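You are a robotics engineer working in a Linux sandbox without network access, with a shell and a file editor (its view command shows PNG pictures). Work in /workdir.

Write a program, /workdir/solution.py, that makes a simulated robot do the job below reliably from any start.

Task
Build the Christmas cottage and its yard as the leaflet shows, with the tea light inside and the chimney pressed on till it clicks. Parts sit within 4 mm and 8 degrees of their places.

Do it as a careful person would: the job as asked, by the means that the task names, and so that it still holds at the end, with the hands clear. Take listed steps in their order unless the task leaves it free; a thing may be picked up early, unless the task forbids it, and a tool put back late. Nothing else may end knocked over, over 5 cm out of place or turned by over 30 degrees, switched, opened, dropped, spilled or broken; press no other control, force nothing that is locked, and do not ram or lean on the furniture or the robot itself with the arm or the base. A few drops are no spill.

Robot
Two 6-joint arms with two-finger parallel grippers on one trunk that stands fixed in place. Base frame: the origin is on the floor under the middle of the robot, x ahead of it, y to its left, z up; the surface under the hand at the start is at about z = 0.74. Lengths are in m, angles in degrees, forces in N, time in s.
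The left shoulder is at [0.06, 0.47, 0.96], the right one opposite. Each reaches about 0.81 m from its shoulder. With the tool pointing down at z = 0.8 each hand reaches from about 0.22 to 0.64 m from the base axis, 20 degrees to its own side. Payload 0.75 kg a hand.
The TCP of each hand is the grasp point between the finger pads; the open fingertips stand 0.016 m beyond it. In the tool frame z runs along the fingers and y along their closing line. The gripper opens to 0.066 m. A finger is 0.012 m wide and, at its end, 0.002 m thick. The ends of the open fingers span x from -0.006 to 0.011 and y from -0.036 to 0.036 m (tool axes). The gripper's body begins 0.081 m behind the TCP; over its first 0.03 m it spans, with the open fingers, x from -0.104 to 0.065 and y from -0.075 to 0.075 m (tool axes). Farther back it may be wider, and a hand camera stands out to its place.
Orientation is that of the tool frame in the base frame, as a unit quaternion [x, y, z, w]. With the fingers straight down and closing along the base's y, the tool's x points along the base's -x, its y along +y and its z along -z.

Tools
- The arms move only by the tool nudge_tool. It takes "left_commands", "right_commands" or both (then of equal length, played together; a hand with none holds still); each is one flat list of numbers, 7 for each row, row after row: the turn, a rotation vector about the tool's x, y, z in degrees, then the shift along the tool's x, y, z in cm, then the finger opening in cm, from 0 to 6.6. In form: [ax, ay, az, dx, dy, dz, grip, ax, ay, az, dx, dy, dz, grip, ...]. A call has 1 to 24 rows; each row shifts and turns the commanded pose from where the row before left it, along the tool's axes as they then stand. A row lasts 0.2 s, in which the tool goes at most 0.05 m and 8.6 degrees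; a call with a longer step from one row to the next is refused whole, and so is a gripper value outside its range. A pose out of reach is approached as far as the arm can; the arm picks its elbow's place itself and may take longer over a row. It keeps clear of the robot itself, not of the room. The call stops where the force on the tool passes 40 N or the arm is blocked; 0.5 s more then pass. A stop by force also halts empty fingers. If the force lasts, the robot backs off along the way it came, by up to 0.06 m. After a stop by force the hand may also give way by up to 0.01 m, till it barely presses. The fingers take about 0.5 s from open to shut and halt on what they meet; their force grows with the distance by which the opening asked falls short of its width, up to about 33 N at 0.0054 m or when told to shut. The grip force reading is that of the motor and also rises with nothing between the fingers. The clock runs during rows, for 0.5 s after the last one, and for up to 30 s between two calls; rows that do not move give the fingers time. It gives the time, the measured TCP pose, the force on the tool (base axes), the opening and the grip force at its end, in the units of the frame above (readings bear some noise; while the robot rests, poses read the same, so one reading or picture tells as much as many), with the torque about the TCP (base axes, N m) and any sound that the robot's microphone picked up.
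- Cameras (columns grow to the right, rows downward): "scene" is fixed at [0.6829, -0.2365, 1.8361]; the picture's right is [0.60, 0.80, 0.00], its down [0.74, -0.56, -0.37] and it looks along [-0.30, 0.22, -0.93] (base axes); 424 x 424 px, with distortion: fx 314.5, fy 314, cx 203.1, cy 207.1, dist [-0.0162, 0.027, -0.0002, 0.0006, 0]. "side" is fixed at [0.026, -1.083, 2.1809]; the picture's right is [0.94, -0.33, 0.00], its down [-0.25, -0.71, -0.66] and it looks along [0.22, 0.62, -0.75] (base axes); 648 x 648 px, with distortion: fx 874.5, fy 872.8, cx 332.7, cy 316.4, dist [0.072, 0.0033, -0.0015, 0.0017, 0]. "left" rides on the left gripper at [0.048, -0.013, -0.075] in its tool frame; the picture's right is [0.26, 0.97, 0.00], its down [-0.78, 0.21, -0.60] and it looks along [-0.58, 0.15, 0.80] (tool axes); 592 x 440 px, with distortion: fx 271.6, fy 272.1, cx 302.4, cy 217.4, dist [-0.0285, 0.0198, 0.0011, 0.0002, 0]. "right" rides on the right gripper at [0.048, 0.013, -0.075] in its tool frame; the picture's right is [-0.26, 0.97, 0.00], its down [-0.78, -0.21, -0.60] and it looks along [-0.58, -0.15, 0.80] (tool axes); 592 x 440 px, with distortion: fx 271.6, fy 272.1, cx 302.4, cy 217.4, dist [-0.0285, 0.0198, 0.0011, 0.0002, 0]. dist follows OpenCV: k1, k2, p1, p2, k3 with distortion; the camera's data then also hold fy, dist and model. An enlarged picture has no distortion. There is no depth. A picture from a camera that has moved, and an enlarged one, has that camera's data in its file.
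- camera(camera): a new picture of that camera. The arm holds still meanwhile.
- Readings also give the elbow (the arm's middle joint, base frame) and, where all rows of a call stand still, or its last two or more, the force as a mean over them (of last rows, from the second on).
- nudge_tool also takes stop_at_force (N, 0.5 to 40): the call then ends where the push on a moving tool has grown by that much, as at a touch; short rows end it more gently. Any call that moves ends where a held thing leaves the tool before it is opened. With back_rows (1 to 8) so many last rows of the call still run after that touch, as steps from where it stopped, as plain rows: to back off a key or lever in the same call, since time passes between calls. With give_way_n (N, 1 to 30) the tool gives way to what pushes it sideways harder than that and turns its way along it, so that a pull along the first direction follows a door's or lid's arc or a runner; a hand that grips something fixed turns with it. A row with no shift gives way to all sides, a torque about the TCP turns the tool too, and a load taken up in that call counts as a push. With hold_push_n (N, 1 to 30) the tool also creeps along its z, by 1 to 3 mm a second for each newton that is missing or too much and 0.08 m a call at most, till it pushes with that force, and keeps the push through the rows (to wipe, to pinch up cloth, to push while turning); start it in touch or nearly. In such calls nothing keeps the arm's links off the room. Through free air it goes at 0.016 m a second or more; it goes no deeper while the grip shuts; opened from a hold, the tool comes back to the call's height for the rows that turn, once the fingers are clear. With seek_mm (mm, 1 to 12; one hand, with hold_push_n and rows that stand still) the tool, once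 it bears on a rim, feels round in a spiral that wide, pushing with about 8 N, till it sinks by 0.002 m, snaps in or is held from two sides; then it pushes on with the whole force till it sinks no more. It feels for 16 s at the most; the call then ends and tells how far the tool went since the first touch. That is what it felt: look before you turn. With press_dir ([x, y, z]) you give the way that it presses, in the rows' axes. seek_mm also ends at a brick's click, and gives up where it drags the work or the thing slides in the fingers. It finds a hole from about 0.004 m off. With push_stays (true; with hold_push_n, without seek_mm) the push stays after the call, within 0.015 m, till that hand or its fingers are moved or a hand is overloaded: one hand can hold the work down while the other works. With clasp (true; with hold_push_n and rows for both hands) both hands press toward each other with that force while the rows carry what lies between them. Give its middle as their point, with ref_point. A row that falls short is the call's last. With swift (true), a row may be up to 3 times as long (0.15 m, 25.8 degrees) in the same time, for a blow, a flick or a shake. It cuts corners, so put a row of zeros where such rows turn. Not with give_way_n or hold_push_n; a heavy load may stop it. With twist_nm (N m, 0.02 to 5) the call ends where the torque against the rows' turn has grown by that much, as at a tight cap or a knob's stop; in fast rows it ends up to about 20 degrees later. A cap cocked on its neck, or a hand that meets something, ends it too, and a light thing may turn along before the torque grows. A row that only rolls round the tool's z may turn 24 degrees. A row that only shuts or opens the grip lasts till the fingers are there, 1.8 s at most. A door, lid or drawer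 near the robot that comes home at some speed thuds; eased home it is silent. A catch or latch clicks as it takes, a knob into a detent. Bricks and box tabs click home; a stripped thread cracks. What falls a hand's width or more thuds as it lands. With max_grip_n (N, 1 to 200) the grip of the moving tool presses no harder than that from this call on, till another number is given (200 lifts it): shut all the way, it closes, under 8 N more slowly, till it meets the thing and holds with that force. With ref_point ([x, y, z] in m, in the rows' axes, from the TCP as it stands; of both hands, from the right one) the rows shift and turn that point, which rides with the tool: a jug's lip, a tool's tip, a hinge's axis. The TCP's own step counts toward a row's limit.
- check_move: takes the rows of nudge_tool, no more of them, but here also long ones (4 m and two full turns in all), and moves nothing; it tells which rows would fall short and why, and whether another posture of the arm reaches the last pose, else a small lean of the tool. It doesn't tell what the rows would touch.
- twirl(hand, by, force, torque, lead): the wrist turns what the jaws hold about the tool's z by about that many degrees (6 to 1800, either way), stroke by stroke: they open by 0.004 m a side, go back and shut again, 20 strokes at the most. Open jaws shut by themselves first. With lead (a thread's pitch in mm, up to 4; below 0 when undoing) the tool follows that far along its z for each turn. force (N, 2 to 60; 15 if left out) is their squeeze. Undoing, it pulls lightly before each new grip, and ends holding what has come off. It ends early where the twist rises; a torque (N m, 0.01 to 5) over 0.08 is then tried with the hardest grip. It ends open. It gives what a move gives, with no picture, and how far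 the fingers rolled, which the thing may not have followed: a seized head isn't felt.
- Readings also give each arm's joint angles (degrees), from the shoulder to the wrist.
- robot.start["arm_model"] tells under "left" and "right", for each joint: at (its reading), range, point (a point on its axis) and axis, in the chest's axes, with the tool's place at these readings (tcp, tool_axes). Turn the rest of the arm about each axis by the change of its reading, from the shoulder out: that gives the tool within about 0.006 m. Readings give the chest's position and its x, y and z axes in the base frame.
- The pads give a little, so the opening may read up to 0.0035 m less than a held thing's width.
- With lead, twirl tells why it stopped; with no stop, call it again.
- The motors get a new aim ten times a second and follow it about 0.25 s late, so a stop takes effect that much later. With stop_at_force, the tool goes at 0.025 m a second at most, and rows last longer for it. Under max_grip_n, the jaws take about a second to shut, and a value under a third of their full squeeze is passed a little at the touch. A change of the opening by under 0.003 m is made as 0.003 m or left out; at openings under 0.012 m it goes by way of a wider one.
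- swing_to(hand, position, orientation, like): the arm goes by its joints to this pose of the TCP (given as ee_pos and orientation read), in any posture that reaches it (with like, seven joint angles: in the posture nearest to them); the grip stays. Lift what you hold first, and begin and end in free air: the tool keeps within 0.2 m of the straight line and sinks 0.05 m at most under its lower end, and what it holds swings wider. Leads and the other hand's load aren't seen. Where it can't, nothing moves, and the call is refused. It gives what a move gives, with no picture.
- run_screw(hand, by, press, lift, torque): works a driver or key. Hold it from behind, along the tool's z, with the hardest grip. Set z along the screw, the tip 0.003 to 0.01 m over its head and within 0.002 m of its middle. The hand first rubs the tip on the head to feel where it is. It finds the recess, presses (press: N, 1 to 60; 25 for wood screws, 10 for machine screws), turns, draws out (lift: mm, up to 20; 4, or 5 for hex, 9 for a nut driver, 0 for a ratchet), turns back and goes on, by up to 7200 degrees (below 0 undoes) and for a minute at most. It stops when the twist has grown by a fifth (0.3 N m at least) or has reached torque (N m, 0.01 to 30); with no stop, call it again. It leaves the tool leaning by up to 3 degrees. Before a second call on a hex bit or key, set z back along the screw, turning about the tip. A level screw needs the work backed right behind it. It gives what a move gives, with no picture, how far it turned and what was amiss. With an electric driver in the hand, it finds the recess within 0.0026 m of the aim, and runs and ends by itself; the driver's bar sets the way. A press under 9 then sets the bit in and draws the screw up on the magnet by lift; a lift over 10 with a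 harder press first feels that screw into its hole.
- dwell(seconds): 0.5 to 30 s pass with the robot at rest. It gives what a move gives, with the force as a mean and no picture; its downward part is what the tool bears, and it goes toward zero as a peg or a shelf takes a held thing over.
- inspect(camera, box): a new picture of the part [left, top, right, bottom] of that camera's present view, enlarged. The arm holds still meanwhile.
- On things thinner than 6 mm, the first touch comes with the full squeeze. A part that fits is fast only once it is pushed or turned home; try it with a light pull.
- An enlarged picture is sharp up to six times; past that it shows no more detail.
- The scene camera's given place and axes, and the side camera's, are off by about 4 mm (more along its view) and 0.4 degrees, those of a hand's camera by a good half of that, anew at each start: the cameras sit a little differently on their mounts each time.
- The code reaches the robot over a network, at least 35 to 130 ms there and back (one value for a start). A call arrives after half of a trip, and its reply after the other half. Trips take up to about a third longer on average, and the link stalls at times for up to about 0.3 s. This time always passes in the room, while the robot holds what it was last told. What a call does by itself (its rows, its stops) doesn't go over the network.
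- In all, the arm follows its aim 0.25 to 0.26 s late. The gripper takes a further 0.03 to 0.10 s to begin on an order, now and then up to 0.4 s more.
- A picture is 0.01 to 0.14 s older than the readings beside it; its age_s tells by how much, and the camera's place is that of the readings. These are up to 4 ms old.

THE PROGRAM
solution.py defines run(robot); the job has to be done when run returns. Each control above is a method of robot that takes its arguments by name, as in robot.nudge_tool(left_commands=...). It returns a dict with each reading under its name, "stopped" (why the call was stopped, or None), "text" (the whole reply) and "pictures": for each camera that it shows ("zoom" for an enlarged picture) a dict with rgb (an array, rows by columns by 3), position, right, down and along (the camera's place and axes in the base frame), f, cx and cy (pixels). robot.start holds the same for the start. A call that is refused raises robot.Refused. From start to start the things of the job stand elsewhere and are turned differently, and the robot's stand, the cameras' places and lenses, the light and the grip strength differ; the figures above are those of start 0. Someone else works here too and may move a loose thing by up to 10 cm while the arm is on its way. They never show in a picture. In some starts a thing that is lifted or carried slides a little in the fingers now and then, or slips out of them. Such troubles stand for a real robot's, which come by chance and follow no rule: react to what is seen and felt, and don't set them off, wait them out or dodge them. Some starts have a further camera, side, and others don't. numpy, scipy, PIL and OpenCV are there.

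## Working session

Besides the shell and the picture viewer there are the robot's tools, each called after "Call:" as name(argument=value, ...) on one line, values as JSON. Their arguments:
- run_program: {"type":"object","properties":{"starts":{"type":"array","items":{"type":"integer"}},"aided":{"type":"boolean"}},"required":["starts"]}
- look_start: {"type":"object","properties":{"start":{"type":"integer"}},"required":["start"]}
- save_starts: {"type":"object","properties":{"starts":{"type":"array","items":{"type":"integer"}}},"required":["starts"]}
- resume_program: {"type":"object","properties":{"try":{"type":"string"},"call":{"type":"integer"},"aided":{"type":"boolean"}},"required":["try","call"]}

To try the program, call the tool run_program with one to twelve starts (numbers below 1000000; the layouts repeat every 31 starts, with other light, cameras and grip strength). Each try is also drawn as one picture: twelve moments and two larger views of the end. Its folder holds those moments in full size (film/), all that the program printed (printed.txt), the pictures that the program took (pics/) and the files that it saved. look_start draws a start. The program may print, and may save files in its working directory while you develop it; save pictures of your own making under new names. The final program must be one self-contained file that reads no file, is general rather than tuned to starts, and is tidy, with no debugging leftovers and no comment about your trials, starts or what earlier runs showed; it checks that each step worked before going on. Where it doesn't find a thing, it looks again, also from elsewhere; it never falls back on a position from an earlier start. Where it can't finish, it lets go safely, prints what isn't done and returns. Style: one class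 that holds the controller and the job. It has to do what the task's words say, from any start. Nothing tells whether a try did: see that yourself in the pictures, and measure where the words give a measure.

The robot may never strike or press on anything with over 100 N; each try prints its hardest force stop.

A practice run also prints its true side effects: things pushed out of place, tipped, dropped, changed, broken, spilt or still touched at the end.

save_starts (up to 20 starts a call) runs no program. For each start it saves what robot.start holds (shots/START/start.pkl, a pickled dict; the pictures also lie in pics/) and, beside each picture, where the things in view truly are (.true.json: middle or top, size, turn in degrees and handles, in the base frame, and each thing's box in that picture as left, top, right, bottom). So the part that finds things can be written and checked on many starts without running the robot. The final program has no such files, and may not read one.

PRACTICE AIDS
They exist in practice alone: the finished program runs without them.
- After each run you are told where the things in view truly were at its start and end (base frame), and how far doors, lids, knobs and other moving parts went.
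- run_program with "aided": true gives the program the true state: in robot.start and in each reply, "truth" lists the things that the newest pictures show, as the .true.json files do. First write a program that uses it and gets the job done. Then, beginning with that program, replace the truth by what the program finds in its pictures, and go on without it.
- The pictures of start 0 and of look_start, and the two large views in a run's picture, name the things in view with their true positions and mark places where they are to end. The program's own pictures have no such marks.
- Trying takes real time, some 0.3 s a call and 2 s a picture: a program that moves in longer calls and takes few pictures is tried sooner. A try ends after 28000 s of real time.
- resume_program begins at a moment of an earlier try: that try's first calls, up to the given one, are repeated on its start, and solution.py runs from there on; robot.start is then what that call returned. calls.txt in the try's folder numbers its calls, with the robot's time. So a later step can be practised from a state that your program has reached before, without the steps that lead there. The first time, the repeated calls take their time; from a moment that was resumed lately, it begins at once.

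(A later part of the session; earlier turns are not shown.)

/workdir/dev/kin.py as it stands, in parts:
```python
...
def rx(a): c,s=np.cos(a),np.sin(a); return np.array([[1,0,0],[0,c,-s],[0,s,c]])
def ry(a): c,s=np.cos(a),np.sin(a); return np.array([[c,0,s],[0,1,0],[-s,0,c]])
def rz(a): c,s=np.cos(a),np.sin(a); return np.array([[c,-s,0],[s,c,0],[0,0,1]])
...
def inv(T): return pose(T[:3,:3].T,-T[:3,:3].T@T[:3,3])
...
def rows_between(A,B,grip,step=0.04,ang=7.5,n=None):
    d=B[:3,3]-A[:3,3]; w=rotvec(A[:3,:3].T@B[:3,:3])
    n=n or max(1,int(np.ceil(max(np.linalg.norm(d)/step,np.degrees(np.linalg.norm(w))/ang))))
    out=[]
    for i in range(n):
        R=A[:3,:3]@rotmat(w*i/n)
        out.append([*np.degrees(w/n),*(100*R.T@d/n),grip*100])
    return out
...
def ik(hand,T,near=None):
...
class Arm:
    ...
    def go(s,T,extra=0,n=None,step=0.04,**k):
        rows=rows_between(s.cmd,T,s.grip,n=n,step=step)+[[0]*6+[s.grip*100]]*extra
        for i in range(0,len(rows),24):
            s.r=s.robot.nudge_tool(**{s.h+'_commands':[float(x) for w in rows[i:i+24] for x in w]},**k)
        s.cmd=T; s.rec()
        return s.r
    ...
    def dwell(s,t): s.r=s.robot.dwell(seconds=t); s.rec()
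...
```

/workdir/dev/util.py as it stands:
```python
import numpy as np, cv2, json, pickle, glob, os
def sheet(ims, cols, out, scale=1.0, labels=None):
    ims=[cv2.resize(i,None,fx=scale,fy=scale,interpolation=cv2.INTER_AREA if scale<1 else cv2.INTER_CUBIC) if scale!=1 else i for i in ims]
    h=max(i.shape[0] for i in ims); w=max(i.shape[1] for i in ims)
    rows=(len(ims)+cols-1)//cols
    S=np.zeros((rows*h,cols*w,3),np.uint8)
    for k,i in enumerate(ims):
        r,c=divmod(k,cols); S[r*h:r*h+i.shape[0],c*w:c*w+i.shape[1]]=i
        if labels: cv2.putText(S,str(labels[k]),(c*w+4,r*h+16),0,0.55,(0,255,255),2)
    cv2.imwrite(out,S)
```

View /workdir/v/a.png

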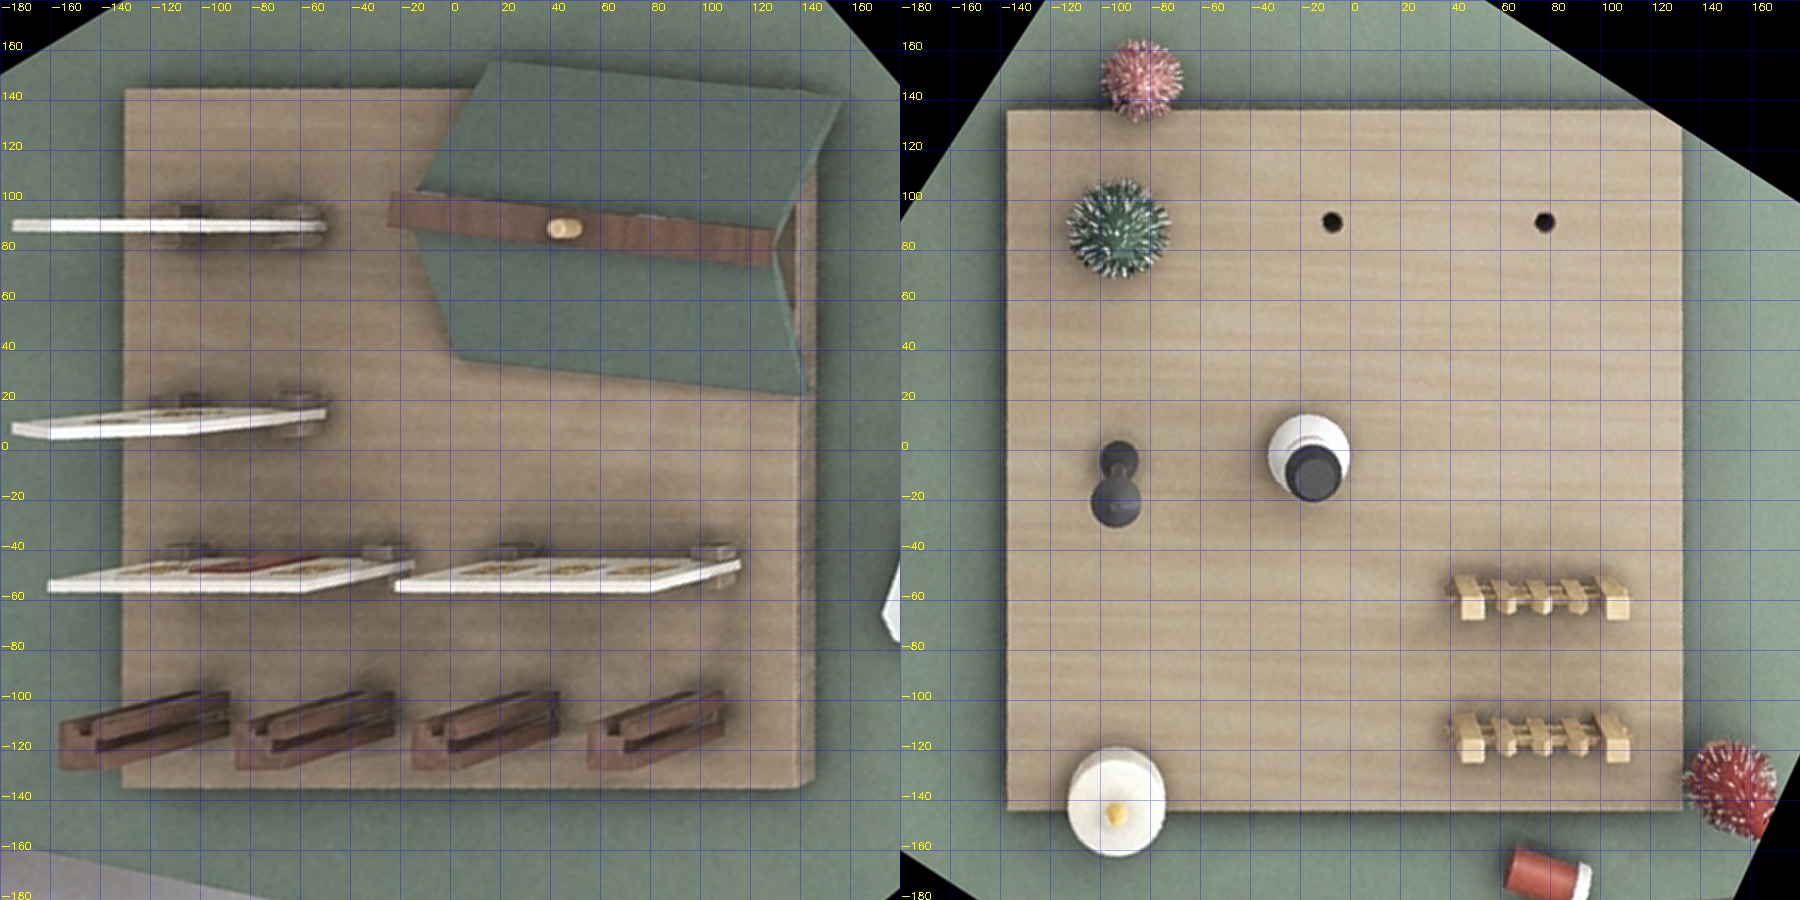

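```bash
cd /workdir
mkdir -p src; cat > src/a_geom.py <<'E'
"""Builds the Christmas cottage kit with two arms."""
from types import SimpleNamespace as Record

import cv2
import numpy as np
from scipy import ndimage
from scipy.spatial import ConvexHull
from scipy.spatial.transform import Rotation

MM = 0.001
DEG = np.pi / 180
X, Y, Z = np.eye(3)


# ---------------------------------------------------------------- poses

def turn(vector):
    """The rotation matrix of a rotation vector."""
    return cv2.Rodrigues(np.asarray(vector, float))[0]


def turn_of(matrix):
    """The rotation vector of a rotation matrix."""
    return Rotation.from_matrix(matrix).as_rotvec()


def pose(rotation=None, position=(0, 0, 0)):
    result = np.eye(4)
    if rotation is not None:
        result[:3, :3] = rotation
    result[:3, 3] = position
    return result


def flat(x, y, z=0.0, yaw=0.0):
    """An upright pose, from millimetres and degrees."""
    return pose(turn(Z * yaw * DEG), np.array([x, y, z]) * MM)


def inverse(frame):
    return pose(frame[:3, :3].T, -frame[:3, :3].T @ frame[:3, 3])


def carry(frame, points):
    return np.asarray(points) @ frame[:3, :3].T + frame[:3, 3]


def shifted(frame, by):
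    return pose(frame[:3, :3], frame[:3, 3] + by)


def twisted(frame, twist):
    """The frame shifted by twist[:3] and turned about its own origin by twist[3:]."""
    return pose(turn(twist[3:]) @ frame[:3, :3], frame[:3, 3] + twist[:3])


def twist_between(first, second):
    return np.r_[second[:3, 3] - first[:3, 3], turn_of(second[:3, :3] @ first[:3, :3].T)]


def norm(vector):
    return np.linalg.norm(vector, axis=-1)


def unit(vector):
    return vector / (norm(vector)[..., None] + 1e-12)


def tip_over(first, second):
    """The shortest rotation that takes one direction into another."""
    axis = np.cross(first, second)
    return turn(unit(axis) * np.arctan2(norm(axis), first @ second))


def yaw_of(frame):
    return np.arctan2(frame[1, 0], frame[0, 0])


# ---------------------------------------------------------------- the arms' kinematics

SIDE = {"left": 1, "right": -1}
UPPER_ARM = np.array([0.05955, 0, 0.3])
FOREARM, HAND = 0.3, 0.1997
JOINT_LOW = np.array([-175, -104, 2, -175, -105, -175]) * DEG
JOINT_HIGH = np.array([175, 70, 178, 175, 126, 175]) * DEG
DOWN = np.diag([-1.0, 1.0, -1.0])


def shoulder(hand):
    return np.array([0.06, 0.47 * SIDE[hand], 0.96])


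def chain(hand, joints):
    """The tool's pose, and each joint's point and axis."""
    upward = -SIDE[hand] * Z
    rotation, position, points, axes = np.eye(3), shoulder(hand), [], []
    for angle, axis, link in zip(joints, (upward, Y, Y, upward, Y, upward),
                                 (0 * Z, UPPER_ARM, FOREARM * Z, 0 * Z, 0 * Z, HAND * Z)):
        points.append(position)
        axes.append(rotation @ axis)
        rotation = rotation @ turn(axis * angle)
        position = position + rotation @ link
    return pose(rotation, position), np.array(points), np.array(axes)


def tool_at(hand, joints):
    return chain(hand, joints)[0]


def joints_for(hand, tool):
    """The elbow-up joint angles for a tool pose, or None where it is too far."""
    sign, upper = -SIDE[hand], norm(UPPER_ARM)
    wrist = tool[:3, 3] - HAND * tool[:3, 2] - shoulder(hand)
    cosine = (wrist @ wrist - upper ** 2 - FOREARM ** 2) / (2 * upper * FOREARM)
    if abs(cosine) > 1:
        return None
    bend, crank = np.arccos(cosine), np.arctan2(UPPER_ARM[0], UPPER_ARM[2])
    waist = np.arctan2(wrist[1], wrist[0])
    lift = (np.arctan2(norm(wrist[:2]), wrist[2]) - crank
            - np.arctan2(FOREARM * np.sin(bend), upper + FOREARM * cosine))
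    rest = (turn(Z * waist) @ turn(Y * (lift + bend + crank))).T @ tool[:3, :3]
    return np.array([sign * waist, lift, bend + crank, sign * np.arctan2(rest[1, 2], rest[0, 2]),
                     np.arccos(np.clip(rest[2, 2], -1, 1)), sign * np.arctan2(rest[2, 1], -rest[2, 0])])


E
cat > src/b_shapes.py <<'E'
# ---------------------------------------------------------------- shapes, in millimetres

COLOURS = {
    "hand": (50, 50, 52), "table": (105, 126, 108), "board": (166, 144, 112), "snow": (218, 218, 214),
    "floor": (206, 176, 124), "stone": (170, 165, 155), "hole": (36, 32, 30), "brass": (190, 155, 75),
    "walnut": (104, 68, 54), "pane": (196, 160, 84), "door": (135, 42, 36), "slate": (88, 108, 100),
    "pine": (182, 150, 104), "wax": (216, 210, 194), "flame": (210, 165, 70), "brick": (160, 68, 54),
    "iron": (54, 54, 58), "green": (70, 98, 76), "pink": (192, 124, 124), "red": (146, 58, 58),
}
MATERIAL = {name: index for index, name in enumerate(COLOURS)}
PALETTE = np.array(list(COLOURS.values()), float)


def solid(material, corners, traced=True):
    """A convex body: its bounding planes, and points along its edges if these are to be traced."""
    corners = np.asarray(corners, float) * MM
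    hull = ConvexHull(corners)
    _, first, face = np.unique(np.round(hull.equations, 6) + 0.0, axis=0, return_index=True, return_inverse=True)
    planes, marks = hull.equations[first], []
    for index, triangle in enumerate(hull.simplices):
        for corner, other in enumerate(hull.neighbors[index]):
            if other > index and face[other] != face[index]:
                start, end = corners[np.delete(triangle, corner)]
                length = norm(end - start)
                count = int(np.ceil(length / (1.5 * MM)))
                marks += [np.r_[start + (end - start) * (step + 0.5) / count, (end - start) / length,
                                planes[face[index], :3], planes[face[other], :3], length / count,
                                MATERIAL[material]] for step in range(count)]
    middle = (corners.min(0) + corners.max(0)) / 2
    return Record(material=MATERIAL[material], planes=planes, corners=corners[hull.vertices], middle=middle,
                  radius=norm(corners - middle).max(), marks=np.array(marks), traced=traced)


def box(material, xs, ys, zs, traced=True):
    return solid(material, [(x, y, z) for x in xs for y in ys for z in zs], traced)


def lathe(material, profile, x=0.0, y=0.0, sides=24):
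    """A body of revolution, from (radius, height) pairs."""
    angles = (np.arange(sides) + 0.5) * 2 * np.pi / sides
    return solid(material, [(x + r * np.cos(a), y + r * np.sin(a), z) for r, z in profile for a in angles])


def ball(material, radius, height):
    return lathe(material, [(radius * np.cos(a), height + radius * np.sin(a)) for a in np.arange(-80, 81, 16) * DEG])


def peg(radius, x=0.0, material="pine"):
    return lathe(material, [(radius - 1, -12), (radius, -11), (radius, 0)], x, sides=16)


def bore(radius, x, y, depth=-1.2):
    return lathe("hole", [(radius, depth - 0.1), (radius, depth)], x, y, sides=16)


def shape(*solids):
    marks = np.vstack([body.marks for body in solids if body.traced] or [np.zeros((0, 14))])
    return Record(solids=solids, points=marks[:, 0:3], along=marks[:, 3:6], faces=(marks[:, 6:9], marks[:, 9:12]),
                  length=marks[:, 12], material=marks[:, 13].astype(int),
                  lot=np.arange(len(marks)) * 0.6180339887 % 1,
                  middles=np.array([body.middle for body in solids]), radii=np.array([body.radius for body in solids]))


def pane(x, z, width, height):
    return box("pane", (x - width / 2, x + width / 2), (-2.2, 2.2), (z - height / 2, z + height / 2))


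def tree(colour, radius, height):
    return shape(peg(3.5), lathe("pine", [(11, 0), (11, 14)]), lathe(colour, [(radius, 14), (1.5, height)]))


SOCKETS = [(-53, -2), (53, -2), (53, 72), (-53, 72)]
YARD_HOLES = {"green tree": (-103, 62), "pink tree": (-100, -20), "red tree": (103, 55),
              "snowman": (92, -35), "lamp": (-35, -48)}
BOARD_HOLES = {"green tree": (-90, 95), "pink tree": (-5, 95), "red tree": (80, 95),
               "snowman": (-15, 0), "lamp": (-90, 0)}
OUTLINE = [(sx * x, sy * y) for x, y in ((130, 94), (122, 102)) for sx in (-1, 1) for sy in (-1, 1)]
STONE = [(10.3 * np.sin(a), -8 * np.cos(a)) for a in np.arange(7) * 2 * np.pi / 7]

SHAPES = {
    "table": shape(box("table", (-400, 400), (-700, 700), (-20, 0), False)),
    "base": shape(
        solid("snow", [(x, y, z) for x, y in OUTLINE for z in (-18, 0)]),
        box("floor", (-44, 44), (7, 63), (0, 0.1)),
        lathe("floor", [(23.5, 0), (23.5, 7)], 0, 35),
        *[solid("stone", [(x + u, y + v, z) for u, v in STONE for z in (0, 0.1)])
          for x, y in ((2, -20), (-2, -42), (2, -64), (-2, -86))],
        *[box("hole", (x - 5.2, x + 5.2), (y - 5.2, y + 5.2), (0, 0.1)) for x, y in SOCKETS],
        *[bore(3.8, x, y, 0.1) for x, y in YARD_HOLES.values()],
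        *[bore(3.4, x, -86, 0.1) for x in (-86, -30, 30, 86)]),
    "rack": shape(box("board", (-135, 135), (-140, 140), (-18, 0)),
                  *[box("hole", (x - 5.2, x + 5.2), (-115.2, -104.8), (0, 0.1)) for x in (-100, -34, 32, 98)]),
    "board": shape(box("board", (-135, 135), (-140, 140), (-18, 0)),
                   *[bore(3.8, x, y, 0.1) for x, y in BOARD_HOLES.values()],
                   *[bore(3.4, x, y, 0.1) for x in (47, 103) for y in (-50, -105)]),
    "post": shape(box("walnut", (-9, 9), (-9, 9), (0, 70)), box("walnut", (-4.9, 4.9), (-4.9, 4.9), (-15, 0))),
    "gable": shape(solid("snow", [(x, y, z) for x, z in ((-32, 0), (32, 0), (32, 80), (0, 108), (-32, 80))
                                  for y in (-2, 2)]), pane(0, 42, 18, 24), pane(0, 82, 12, 14)),
    "window wall": shape(box("snow", (-48, 48), (-2, 2), (0, 70)), *[pane(x, 40, 16, 22) for x in (-27, 0, 27)]),
    "door wall": shape(box("snow", (-48, 48), (-2, 2), (0, 70)), *[pane(x, 40, 16, 22) for x in (-27, 27)],
                       box("door", (-11, 11), (-3, 3), (2, 48))),
    "roof": shape(*[solid("slate", [(x, s * y, z) for x in (-70, 70) for y, z in ((58.5, 0), (60.5, 2.3), (0, 50), (0, 47))])
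                    for s in (-1, 1)],
                  box("walnut", (-70, 70), (-7, 7), (46, 60)), lathe("pine", [(3.5, 60), (3.5, 71), (2.5, 72)], sides=16)),
    "chimney": shape(lathe("brick", [(9, 0), (9, 28)]), lathe("snow", [(10.5, 28), (10.5, 33)])),
    "tea light": shape(lathe("wax", [(19, 0), (19, 18)]), lathe("flame", [(2, 18), (3.8, 24), (3, 30), (0.6, 36)], sides=12)),
    "green tree": tree("green", 21, 105), "red tree": tree("red", 19, 85), "pink tree": tree("pink", 17, 68),
    "snowman": shape(peg(3.5), ball("snow", 16, 15), ball("snow", 11.5, 38), lathe("iron", [(11, 47), (11, 49)]),
                     lathe("iron", [(7.5, 49), (7.5, 60)])),
    "lamp": shape(peg(3.5, material="iron"), lathe("iron", [(8, 0), (7, 12), (3, 16)]), lathe("iron", [(2.7, 16), (2.7, 62)], sides=12),
                  lathe("flame", [(5, 62), (7.5, 76)]), lathe("iron", [(9.5, 76), (9.5, 78), (1, 85)])),
    "fence": shape(*[box("pine", (x - 4.5, x + 4.5), (-4.5, 4.5), (0, 36)) for x in (-28, 28)],
                   *[box("pine", (x - 3.5, x + 3.5), (-3, 3), (2, 30)) for x in (-14, 0, 14)],
                   *[box("pine", (-36, 36), (-1.5, 1.5), (z - 2, z + 2)) for z in (9, 22)],
                   peg(3, -28), peg(3, 28)),
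}


def thing(kind, frame, name=None):
    return Record(kind=kind, name=name or kind, shape=SHAPES[kind], pose=frame)


E
cat > src/c_vision.py <<'E'
# ---------------------------------------------------------------- seeing

def view_of(picture):
    """A picture with its camera's data. The pose's axes are right, down and along."""
    left, _, right = np.linalg.svd(np.array([picture["right"], picture["down"], picture["along"]]).T)
    return Record(rgb=np.asarray(picture["rgb"], np.float32), pose=pose(left @ right, picture["position"]),
                  focal=np.array([picture["f"], picture.get("fy", picture["f"])]),
                  centre=np.array([picture["cx"], picture["cy"]]), dist=picture.get("dist"),
                  size=np.array(np.shape(picture["rgb"])[1::-1]))


def project(view, points):
    local = (points - view.pose[:3, 3]) @ view.pose[:3, :3]
    plane = local[..., :2] / np.maximum(local[..., 2:], 1e-4)
    if view.dist is not None:
        k1, k2, p1, p2, k3 = view.dist
        x, y = plane[..., 0], plane[..., 1]
        r = np.minimum(x * x + y * y, 2.5)
        gain = 1 + r * (k1 + r * (k2 + r * k3))
        plane = np.stack([x * gain + 2 * p1 * x * y + p2 * (r + 2 * x * x),
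                          y * gain + 2 * p2 * x * y + p1 * (r + 2 * y * y)], -1)
    return plane * view.focal + view.centre


def in_view(view, pixels, border=2):
    return np.all((pixels >= border) & (pixels <= view.size - 1 - border), -1)


def colours_at(image, pixels):
    """Interpolated colours at an array of pixels with at least two leading dimensions."""
    rows = np.ascontiguousarray(np.clip(pixels, -9, 9999).reshape(len(pixels), -1, 2), np.float32)
    return cv2.remap(image, rows, None, cv2.INTER_LINEAR,
                     borderMode=cv2.BORDER_REPLICATE).reshape(pixels.shape[:-1] + image.shape[2:])


def cast(things, eye, rays):
    """How far each ray goes, and the material that it meets (-1 for none)."""
    depth, material = np.full(len(rays), np.inf), np.full(len(rays), -1)
    for item in things:
        origin = carry(inverse(item.pose), eye)
        local = rays @ item.pose[:3, :3]
        toward = item.shape.middles - origin
        near = (toward ** 2).sum(1) - (local @ toward.T) ** 2 < item.shape.radii ** 2
        for index in np.flatnonzero(near.any(0)):
            body, chosen = item.shape.solids[index], np.flatnonzero(near[:, index])
            slope = local[chosen] @ body.planes[:, :3].T
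            reach = -(body.planes[:, :3] @ origin + body.planes[:, 3]) / np.where(np.abs(slope) < 1e-9, 1e-9, slope)
            enter = np.where(slope < 0, reach, -np.inf).max(1)
            leave = np.where(slope >= 0, reach, np.inf).min(1)
            hit = (enter < leave) & (enter > 0) & (enter < depth[chosen])
            depth[chosen[hit]], material[chosen[hit]] = enter[hit], body.material
    return depth, material


def outline(view, things, targets, spacing=4.0):
    """Points on the targets' visible edges, with the colours to be expected on their two sides."""
    eye, found = view.pose[:3, 3], []
    for index, item in enumerate(targets):
        model = item.shape
        sight = carry(inverse(item.pose), eye) - model.points
        front = [(face * sight).sum(1) > 0 for face in model.faces]
        seen = model.length * norm(np.cross(model.along, unit(sight))) * view.focal[0] / norm(sight)
        keep = (front[0] != front[1]) & (model.lot * spacing < seen)
        found.append(np.c_[carry(item.pose, model.points[keep]), model.along[keep] @ item.pose[:3, :3].T,
                           model.material[keep], np.full(keep.sum(), index)])
    found = np.vstack(found)
    found = found[in_view(view, project(view, found[:, :3]), 4) & ((found[:, :3] - eye) @ view.pose[:3, 2] > 0.02)]
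    points, own = found[:, :3], found[:, 6].astype(int)
    distance, rays = norm(points - eye), unit(points - eye)
    across = unit(np.cross(rays, found[:, 3:6]))
    step = 1.2 / view.focal[0] * across
    depth, material = cast(things, eye, unit(np.vstack([rays - step, rays + step, rays - 3 * step, rays + 3 * step, rays])))
    depth, material = depth.reshape(5, -1), material.reshape(5, -1)
    expected = PALETTE[material[:2]]
    contrast = np.log(expected[1] + 20) - np.log(expected[0] + 20)
    keep = ((material[:2] == own).any(0) & (material[:4] > 0).all(0) & (norm(contrast) > 0.12)
            & (depth[4] > distance - 1.5 * MM))
    points, across, distance = points[keep], across[keep], distance[keep]
    sunk = points - np.outer(own[keep] == MATERIAL["hole"], Z * 1.2 * MM)
    return Record(points=sunk, across=across, pixel=distance / view.focal[0], contrast=contrast[keep],
                  step=(expected[1] - expected[0])[keep], owner=found[keep, 7].astype(int))


def find_edges(view, points, edges, reach):
    """For each edge point: how many pixels across it the picture's edge lies, and how sure that is."""
    pixels = project(view, points)
    stride = project(view, points + edges.across * edges.pixel[:, None]) - pixels
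    sideways = stride[:, ::-1] * [1, -1]
    offsets = np.arange(-np.ceil(reach) - 4, np.ceil(reach) + 4.1, 0.5)
    grid = (pixels[:, None, None] + offsets[:, None, None] * stride[:, None, None]
            + np.array([-1.2, 0, 1.2])[:, None] * sideways[:, None, None])
    profile = colours_at(view.rgb, grid).mean(2)
    slope = 2 * ndimage.gaussian_filter1d(profile, 1.8, axis=1, order=1, mode="nearest")
    relative = slope / (ndimage.gaussian_filter1d(profile, 3, axis=1, mode="nearest") + 20)
    agreeing = (relative * unit(edges.contrast)[:, None]).sum(2)
    strength = (agreeing - 0.4 * np.sqrt(np.maximum((relative ** 2).sum(2) - agreeing ** 2, 0)))
    strength = np.clip(strength / (0.14 * norm(edges.contrast)[:, None]), 0, 1)
    rise = (slope * unit(edges.step)[:, None]).sum(2)
    peak = (rise >= np.roll(rise, 1, 1)) & (rise > np.roll(rise, -1, 1)) & (np.abs(offsets) <= reach)
    share = np.clip(rise / np.maximum((rise * peak).max(1, keepdims=True), 1e-6), 0, 1)
    merit = peak * strength * np.sqrt(share) * np.exp(-(offsets / reach) ** 2)
    rows, best = np.arange(len(points)), np.clip(merit.argmax(1), 1, len(offsets) - 2)
    low, top, high = (rise[rows, best + shift] for shift in (-1, 0, 1))
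    offset = offsets[best] + 0.25 * np.clip((high - low) / np.maximum(2 * top - low - high, 1e-6), -1, 1)
    return offset, strength[rows, best] ** 2 * (merit[rows, best] > 0.1) * in_view(view, pixels, 3)


def align(views, things, targets, anchor, prior, spread, reaches=(10, 6, 4, 3, 2.5)):
    """Moves the targets as one body till their edges lie on the pictures' edges.

    `anchor` is a frame that moves with them; it is expected at `prior`, with covariance `spread`.
    Gives the anchor's new pose, its covariance, and the share of each target's edges that were found.
    """
    placed = [item.pose for item in targets]
    current, stiffness, bias = anchor, np.linalg.inv(spread), 0.0
    information, found, seen = stiffness, np.zeros(len(targets)), np.zeros(len(targets))
    for reach in reaches:
        for item, frame in zip(targets, placed):
            item.pose = current @ inverse(anchor) @ frame
        rows = []
        for view in views:
            edges = outline(view, things, targets)
            if len(edges.points):
                offset, sure = find_edges(view, edges.points, edges, reach)
                lever = np.cross(edges.points - current[:3, 3], edges.across)
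                rows.append(np.c_[np.c_[edges.across, lever] / edges.pixel[:, None],
                                  np.sign(edges.step.sum(1)), offset, sure, edges.owner])
        if not rows:
            break
        rows = np.vstack(rows)
        slopes, offset, sure, owner = rows[:, :7], rows[:, 7], rows[:, 8], rows[:, 9].astype(int)
        pull, change = np.r_[stiffness @ twist_between(current, prior), 0], np.r_[np.zeros(6), bias]
        for width in np.geomspace(reach, max(reach / 4, 1.0), 5):
            weight = sure / (1 + ((offset - slopes @ change) / width) ** 2) ** 2 / (1.5 * width) ** 2
            system = slopes.T @ (slopes * weight[:, None]) + np.diag([0] * 6 + [1 / 0.3 ** 2])
            system[:6, :6] += stiffness
            change = np.linalg.solve(system, slopes.T @ (weight * offset) + pull)
        current, bias = twisted(current, change[:6]), change[6]
        information = system[:6, :6] - np.outer(system[:6, 6], system[6, :6]) / system[6, 6]
        found = np.bincount(owner, np.sqrt(sure) * (np.abs(offset - slopes @ change) < 1.6), len(targets))
        seen = np.bincount(owner, minlength=len(targets))
    for item, frame in zip(targets, placed):
        item.pose = frame
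    return Record(pose=current, spread=np.linalg.inv(information), found=found, seen=seen, bias=bias,
                  share=found.sum() / max(seen.sum(), 1))


def spread_of(shift, angle):
    """A covariance, from millimetres and degrees (each one number or one for each axis)."""
    return np.diag(np.r_[np.ones(3) * shift * MM, np.ones(3) * angle * DEG] ** 2)


E
cat > dev/dv.py <<'E'
import sys,glob,pickle,json,time; sys.path.insert(0,'/workdir/dev')
from util import sheet
for _f in sorted(glob.glob('/workdir/src/[a-x]_*.py')): exec(compile(open(_f).read(),_f,'exec'))
np.set_printoptions(precision=2,suppress=True,linewidth=200)
def draw(view,things,targets=None,scale=1,edges=True,spacing=3):
    im=cv2.resize(np.clip(view.rgb[...,::-1],0,255).astype(np.uint8),None,fx=scale,fy=scale,interpolation=cv2.INTER_CUBIC)
    e=outline(view,things,targets or things,spacing)
    if not len(e.points): return im
    off,sure=find_edges(view,e.points,e,2.5)
    for p,o,s in zip(project(view,e.points),off,sure):
        c=(0,255,0) if s>0.2 and abs(o)<1.6 else (255,0,255)
        q=np.round((p+0.5)*scale-0.5).astype(int); im[max(q[1],0):q[1]+1+(scale>1),max(q[0],0):q[0]+1+(scale>1)]=c
    return im
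def localise(views,things,spread,**k):
    a=align(views,things,things,views[0].pose,views[0].pose,spread,**k)
    new=views[0].pose@inverse(a.pose)@views[0].pose
    for v in views: v.pose=new
    return a
E
cat > dev/scene0.py <<'E'
from dv import *
def scene0():
    B=flat(517,42,758,83); RK=flat(411,417,758,-78)@flat(65,50); BD=flat(353,-359,758,-94)@flat(-75,105)
    T=[thing('table',flat(650,0,740)),thing('base',B),thing('rack',RK),thing('board',BD)]
    T+=[thing('post',RK@flat(x,-110)) for x in (-100,-34,32,98)]
    T+=[thing('door wall',RK@flat(-65,-50)),thing('window wall',RK@flat(65,-50)),thing('gable',RK@flat(-85,10)),thing('gable',RK@flat(-85,85))]
    T+=[thing('roof',flat(572,305,758,96)),thing('tea light',flat(337,-191,758))]
    T+=[thing(n,BD@flat(*BOARD_HOLES[n])) for n in ('green tree','snowman','lamp')]
    T+=[thing('fence',BD@flat(75,y)) for y in (-50,-105)]
    T+=[thing('pink tree',flat(621,-221,752)),thing('red tree',flat(328,-433,752))]
    return T
E
cat > dev/m3.py <<'E'
from scene0 import *
Zs,log=pickle.load(open('runs/005_start0/log.pkl','rb'))
T=scene0(); 
V=[view_of(z[1]) for z in Zs]; sc,sd=V[:3],V[3:]
for vs in (sc,sd):
    t=time.time(); p=vs[0].pose.copy()
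    a=localise(vs,T[:4],spread_of(5,0.5),reaches=(40,25,15,8,4,3)); print(a.found,a.seen,a.bias,time.time()-t,twist_between(p,vs[0].pose)*[1e3,1e3,1e3,57,57,57])
for it in range(2):
  for grp in ([1],[2]+list(range(4,12)),[3,14,15,16,17,18],[12],[13],[19],[20]):
    g=[T[i] for i in grp]; A=g[0].pose
    a=align(V,T,g[:1],A,A,spread_of([3,3,0.01],[0.01,0.01,1])); print(g[0].name,a.found,a.seen,twist_between(A,a.pose)*[1e3,1e3,1e3,57,57,57])
    M=a.pose@inverse(A)
    for x in g: x.pose=M@x.pose
  for vs in (sc,sd): localise(vs,T[:4],spread_of(5,0.5))
pickle.dump(([t.pose for t in T],sc[0].pose,sd[0].pose),open('dev/s0.pkl','wb'))
sheet([draw(V[i],T,scale=1,spacing=2) for i in (7,9,10,11,12,14)],3,'v/a.png')
E
python3 dev/m3.py | tail -9
```

```text
pink tree [63.19] [151] [-0.11 -2.83 -0.   -0.   -0.   -0.02]
red tree [58.09] [218] [-0.01 -2.41 -0.    0.    0.   -0.  ]
base [3922.66] [3930] [ 0.    0.02  0.01  0.03 -0.   -0.01]
rack [1228.25] [1258] [-0.1  -0.1  -0.    0.    0.   -0.05]
board [1256.03] [1293] [-0.04  0.05 -0.   -0.    0.   -0.03]
roof [616.89] [1231] [ 0.06 -0.03 -0.    0.   -0.   -0.  ]
tea light [166.01] [169] [-0.12  0.25 -0.   -0.    0.    0.13]
pink tree [68.7] [151] [-0.01 -0.    0.   -0.   -0.   -0.04]
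red tree [68.39] [217] [-0.03 -1.66 -0.   -0.    0.   -0.01]
```

View /workdir/v/a.png

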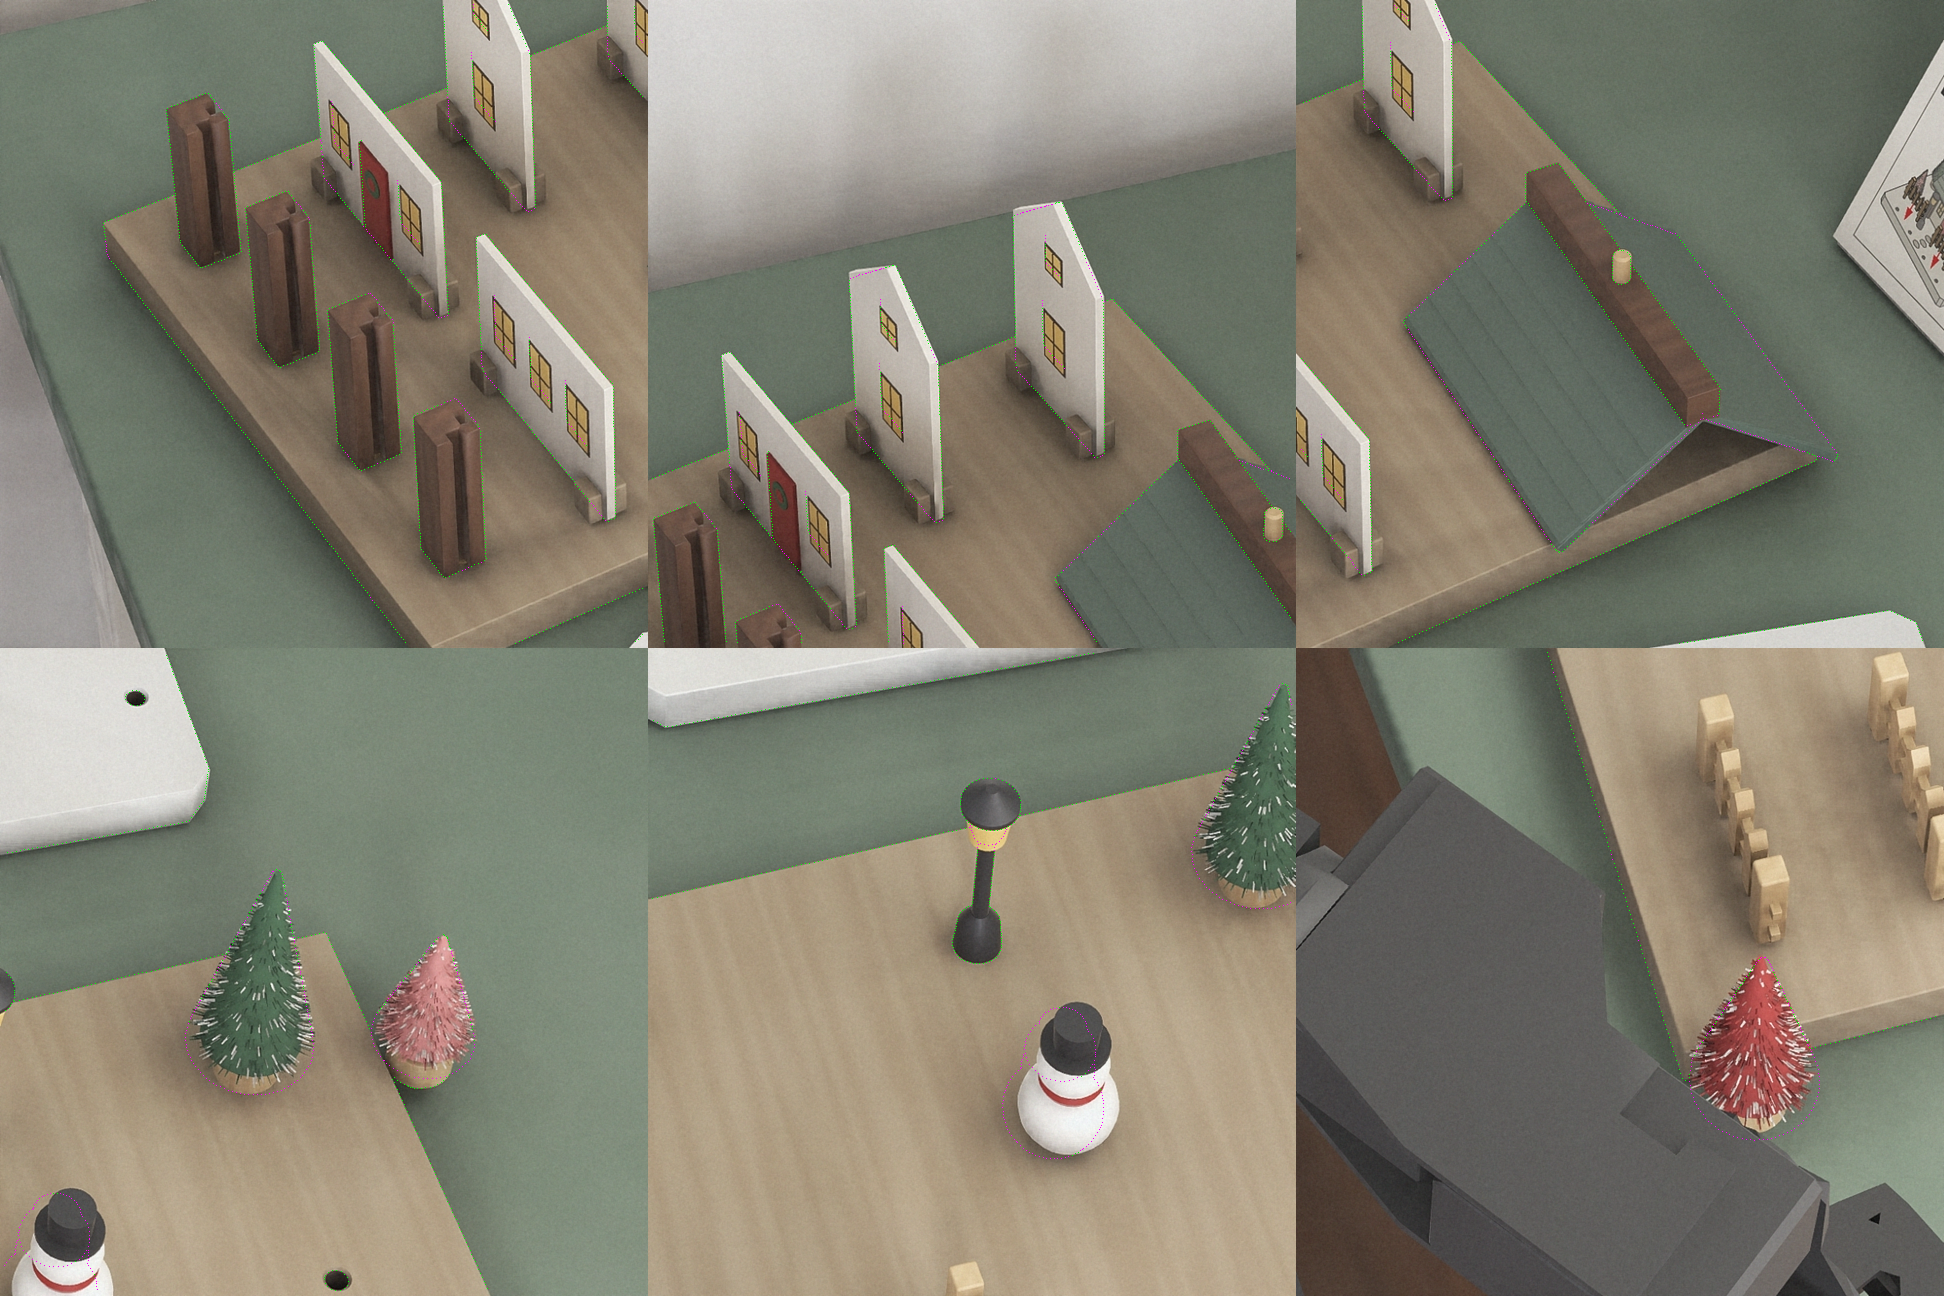

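```bash
cd /workdir; sed -i 's/"snowman": (-15, 0)/"snowman": (-15, 5)/' src/b_shapes.py
cat > dev/exp4.py <<'E'
def run(robot):
    L=Arm(robot,'left'); R=Arm(robot,'right'); log=[]; hand=[]
    def snap(a):
        a.dwell(0.5)
        p=robot.camera(camera=a.h); log.append((a.h,a.log[-1],p['pictures'][a.h]))
    def P(p,yaw,t,roll=0): return pose(rz(np.radians(yaw))@ry(np.radians(-t))@rx(np.radians(roll))@DOWN,p)
    L.go(P([0.27,0.42,1.0],0,0)); R.go(P([0.27,-0.45,1.0],0,0))
    Z=[robot.inspect(camera='scene',box=b)['pictures']['zoom'] for b in ([175,183,299,307],[235,120,359,244],[85,230,209,354])]
    rng=np.random.default_rng(0)
    for a in (L,R):
        s=SIDE[a.h]
        a.go(P([0.36,0.15*s,0.97],0,0))
        n=0
        while n<26:
            p=np.array([rng.uniform(0.3,0.6),s*rng.uniform(-0.05,0.4),rng.uniform(0.92,1.0)])
            tgt=np.array([0.5,0.04]) if rng.random()<0.5 or abs(p[1])<0.15 else np.array([0.46,0.33*s])
            d=tgt-p[:2]; yaw=np.degrees(np.arctan2(d[1],d[0]))
            if abs(yaw)>110: continue
            T=P(p,yaw+rng.uniform(-15,15),np.degrees(np.arctan2(np.linalg.norm(d),p[2]-0.76))-25+rng.uniform(-10,10),rng.uniform(-10,10))
            q=ik(a.h,T)
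            if q is None or q[2]<0.6 or q[1]>1.1 or q[4]>2.0 or q[4]<0.4 or abs(q[5])>2.7 or T[2,2]>-0.8: continue
            if 'fall short' in robot.check_move(**{a.h+'_commands':[float(x) for x in rows_between(a.cmd,T,0.066,n=1)[0]]})['text']: continue
            a.go(T); snap(a); n+=1
        a.go(P([0.36,0.2*s,1.0],0,0)); a.go(P([0.27,0.42*s,1.0],0,0))
    L.go(P([0.42,0.13,0.90],0,0)); R.go(P([0.42,-0.13,0.90],90,25))
    for yaw,g in ((0,0.066),(-45,0.066),(-90,0.066),(-90,0.0),(0,0.0),(70,0.02)):
        L.grip=g; L.go(P([0.42,0.13,0.90],yaw,0),extra=5); L.dwell(0.5)
        hand.append((L.log[-1],robot.camera(camera='left')['pictures']['left'],robot.camera(camera='right')['pictures']['right'],robot.inspect(camera='right',box=[130,190,466,440])['pictures']['zoom']))
    pickle.dump((Z,log,hand),open('log.pkl','wb'))
E
cat dev/kin.py dev/exp4.py > solution.py
```

```text
(no output)
```

Call:
run_program(starts=[0], aided=true)

```text
start 0: the program ran to its end; ended at 232 s after 251 calls; force stops 0; side effects: none; picture: runs/006_start0/film.png
truly, at the start (base frame, m): snowy yard base middle [0.517, 0.042, 0.752], turned 83.0 degrees; grooved corner post middle [0.345, 0.439, 0.785], turned -78.0 degrees; grooved corner post middle [0.359, 0.375, 0.785], turned -78.0 degrees; grooved corner post middle [0.372, 0.31, 0.785], turned -78.0 degrees; grooved corner post middle [0.386, 0.246, 0.785], turned -78.0 degrees; door wall middle [0.411, 0.417, 0.793], turned -78.0 degrees; window wall middle [0.438, 0.29, 0.793], turned -78.0 degrees; gable wall middle [0.466, 0.449, 0.812], turned -78.0 degrees; gable wall middle [0.539, 0.465, 0.812], turned -78.0 degrees; battery tea light middle [0.337, -0.191, 0.776], turned 23.0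 degrees; cottage roof middle [0.572, 0.305, 0.794], turned 96.0 degrees; picket fence middle [0.353, -0.359, 0.77], turned -94.0 degrees; picket fence middle [0.408, -0.362, 0.77], turned -94.0 degrees; green brush tree middle [0.564, -0.208, 0.804], turned -94.0 degrees; pink brush tree middle [0.621, -0.221, 0.78], turned 84.0 degrees; red brush tree middle [0.328, -0.433, 0.788], turned 95.0 degrees
truly, at the end (base frame, m): snowy yard base middle [0.517, 0.042, 0.752], turned 83.0 degrees; grooved corner post middle [0.345, 0.439, 0.785], turned -78.0 degrees; grooved corner post middle [0.359, 0.375, 0.785], turned -78.0 degrees; grooved corner post middle [0.372, 0.31, 0.785], turned -78.0 degrees; grooved corner post middle [0.386, 0.246, 0.785], turned -78.0 degrees; door wall middle [0.411, 0.417, 0.793], turned -78.0 degrees; window wall middle [0.438, 0.29, 0.793], turned -78.0 degrees; gable wall middle [0.466, 0.449, 0.812], turned -78.0 degrees; gable wall middle [0.539, 0.465, 0.812], turned -78.0 degrees; battery tea light middle [0.337, -0.191, 0.776], turned 23.0 degrees; cottage roof middle [0.572, 0.305, 0.794], turned 96.0 degrees; picket fence middle [0.353, -0.359, 0.77], turned -94.0 degrees; picket fence middle [0.408, -0.362, 0.77], turned -94.0 degrees; green brush tree middle [0.564, -0.208, 0.804], turned -94.0 degrees; pink brush tree middle [0.621, -0.221, 0.78], turned 84.0 degrees; red brush tree middle [0.328, -0.433, 0.788], turned 95.0 degrees
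```

```bash
cd /workdir; python3 -c "
import sys; sys.path.insert(0,'dev')
from util import *
Z,log,hand=pickle.load(open('runs/006_start0/log.pkl','rb'))
sheet([hand[i][3]['rgb'][...,::-1] for i in (0,2,3)]+[hand[i][1]['rgb'][...,::-1] for i in (0,4,5)],3,'v/a.png')
print(max(np.linalg.norm(l[1][0][:3,3]-l[1][1][l[0]+'_ee_pos']) for l in log),[h[0][1]['left_opening'] for h in hand])
"
```

```text
0.012312575347989994 [0.066, 0.066, 0.066, 0.0, 0.0, 0.0201]
```

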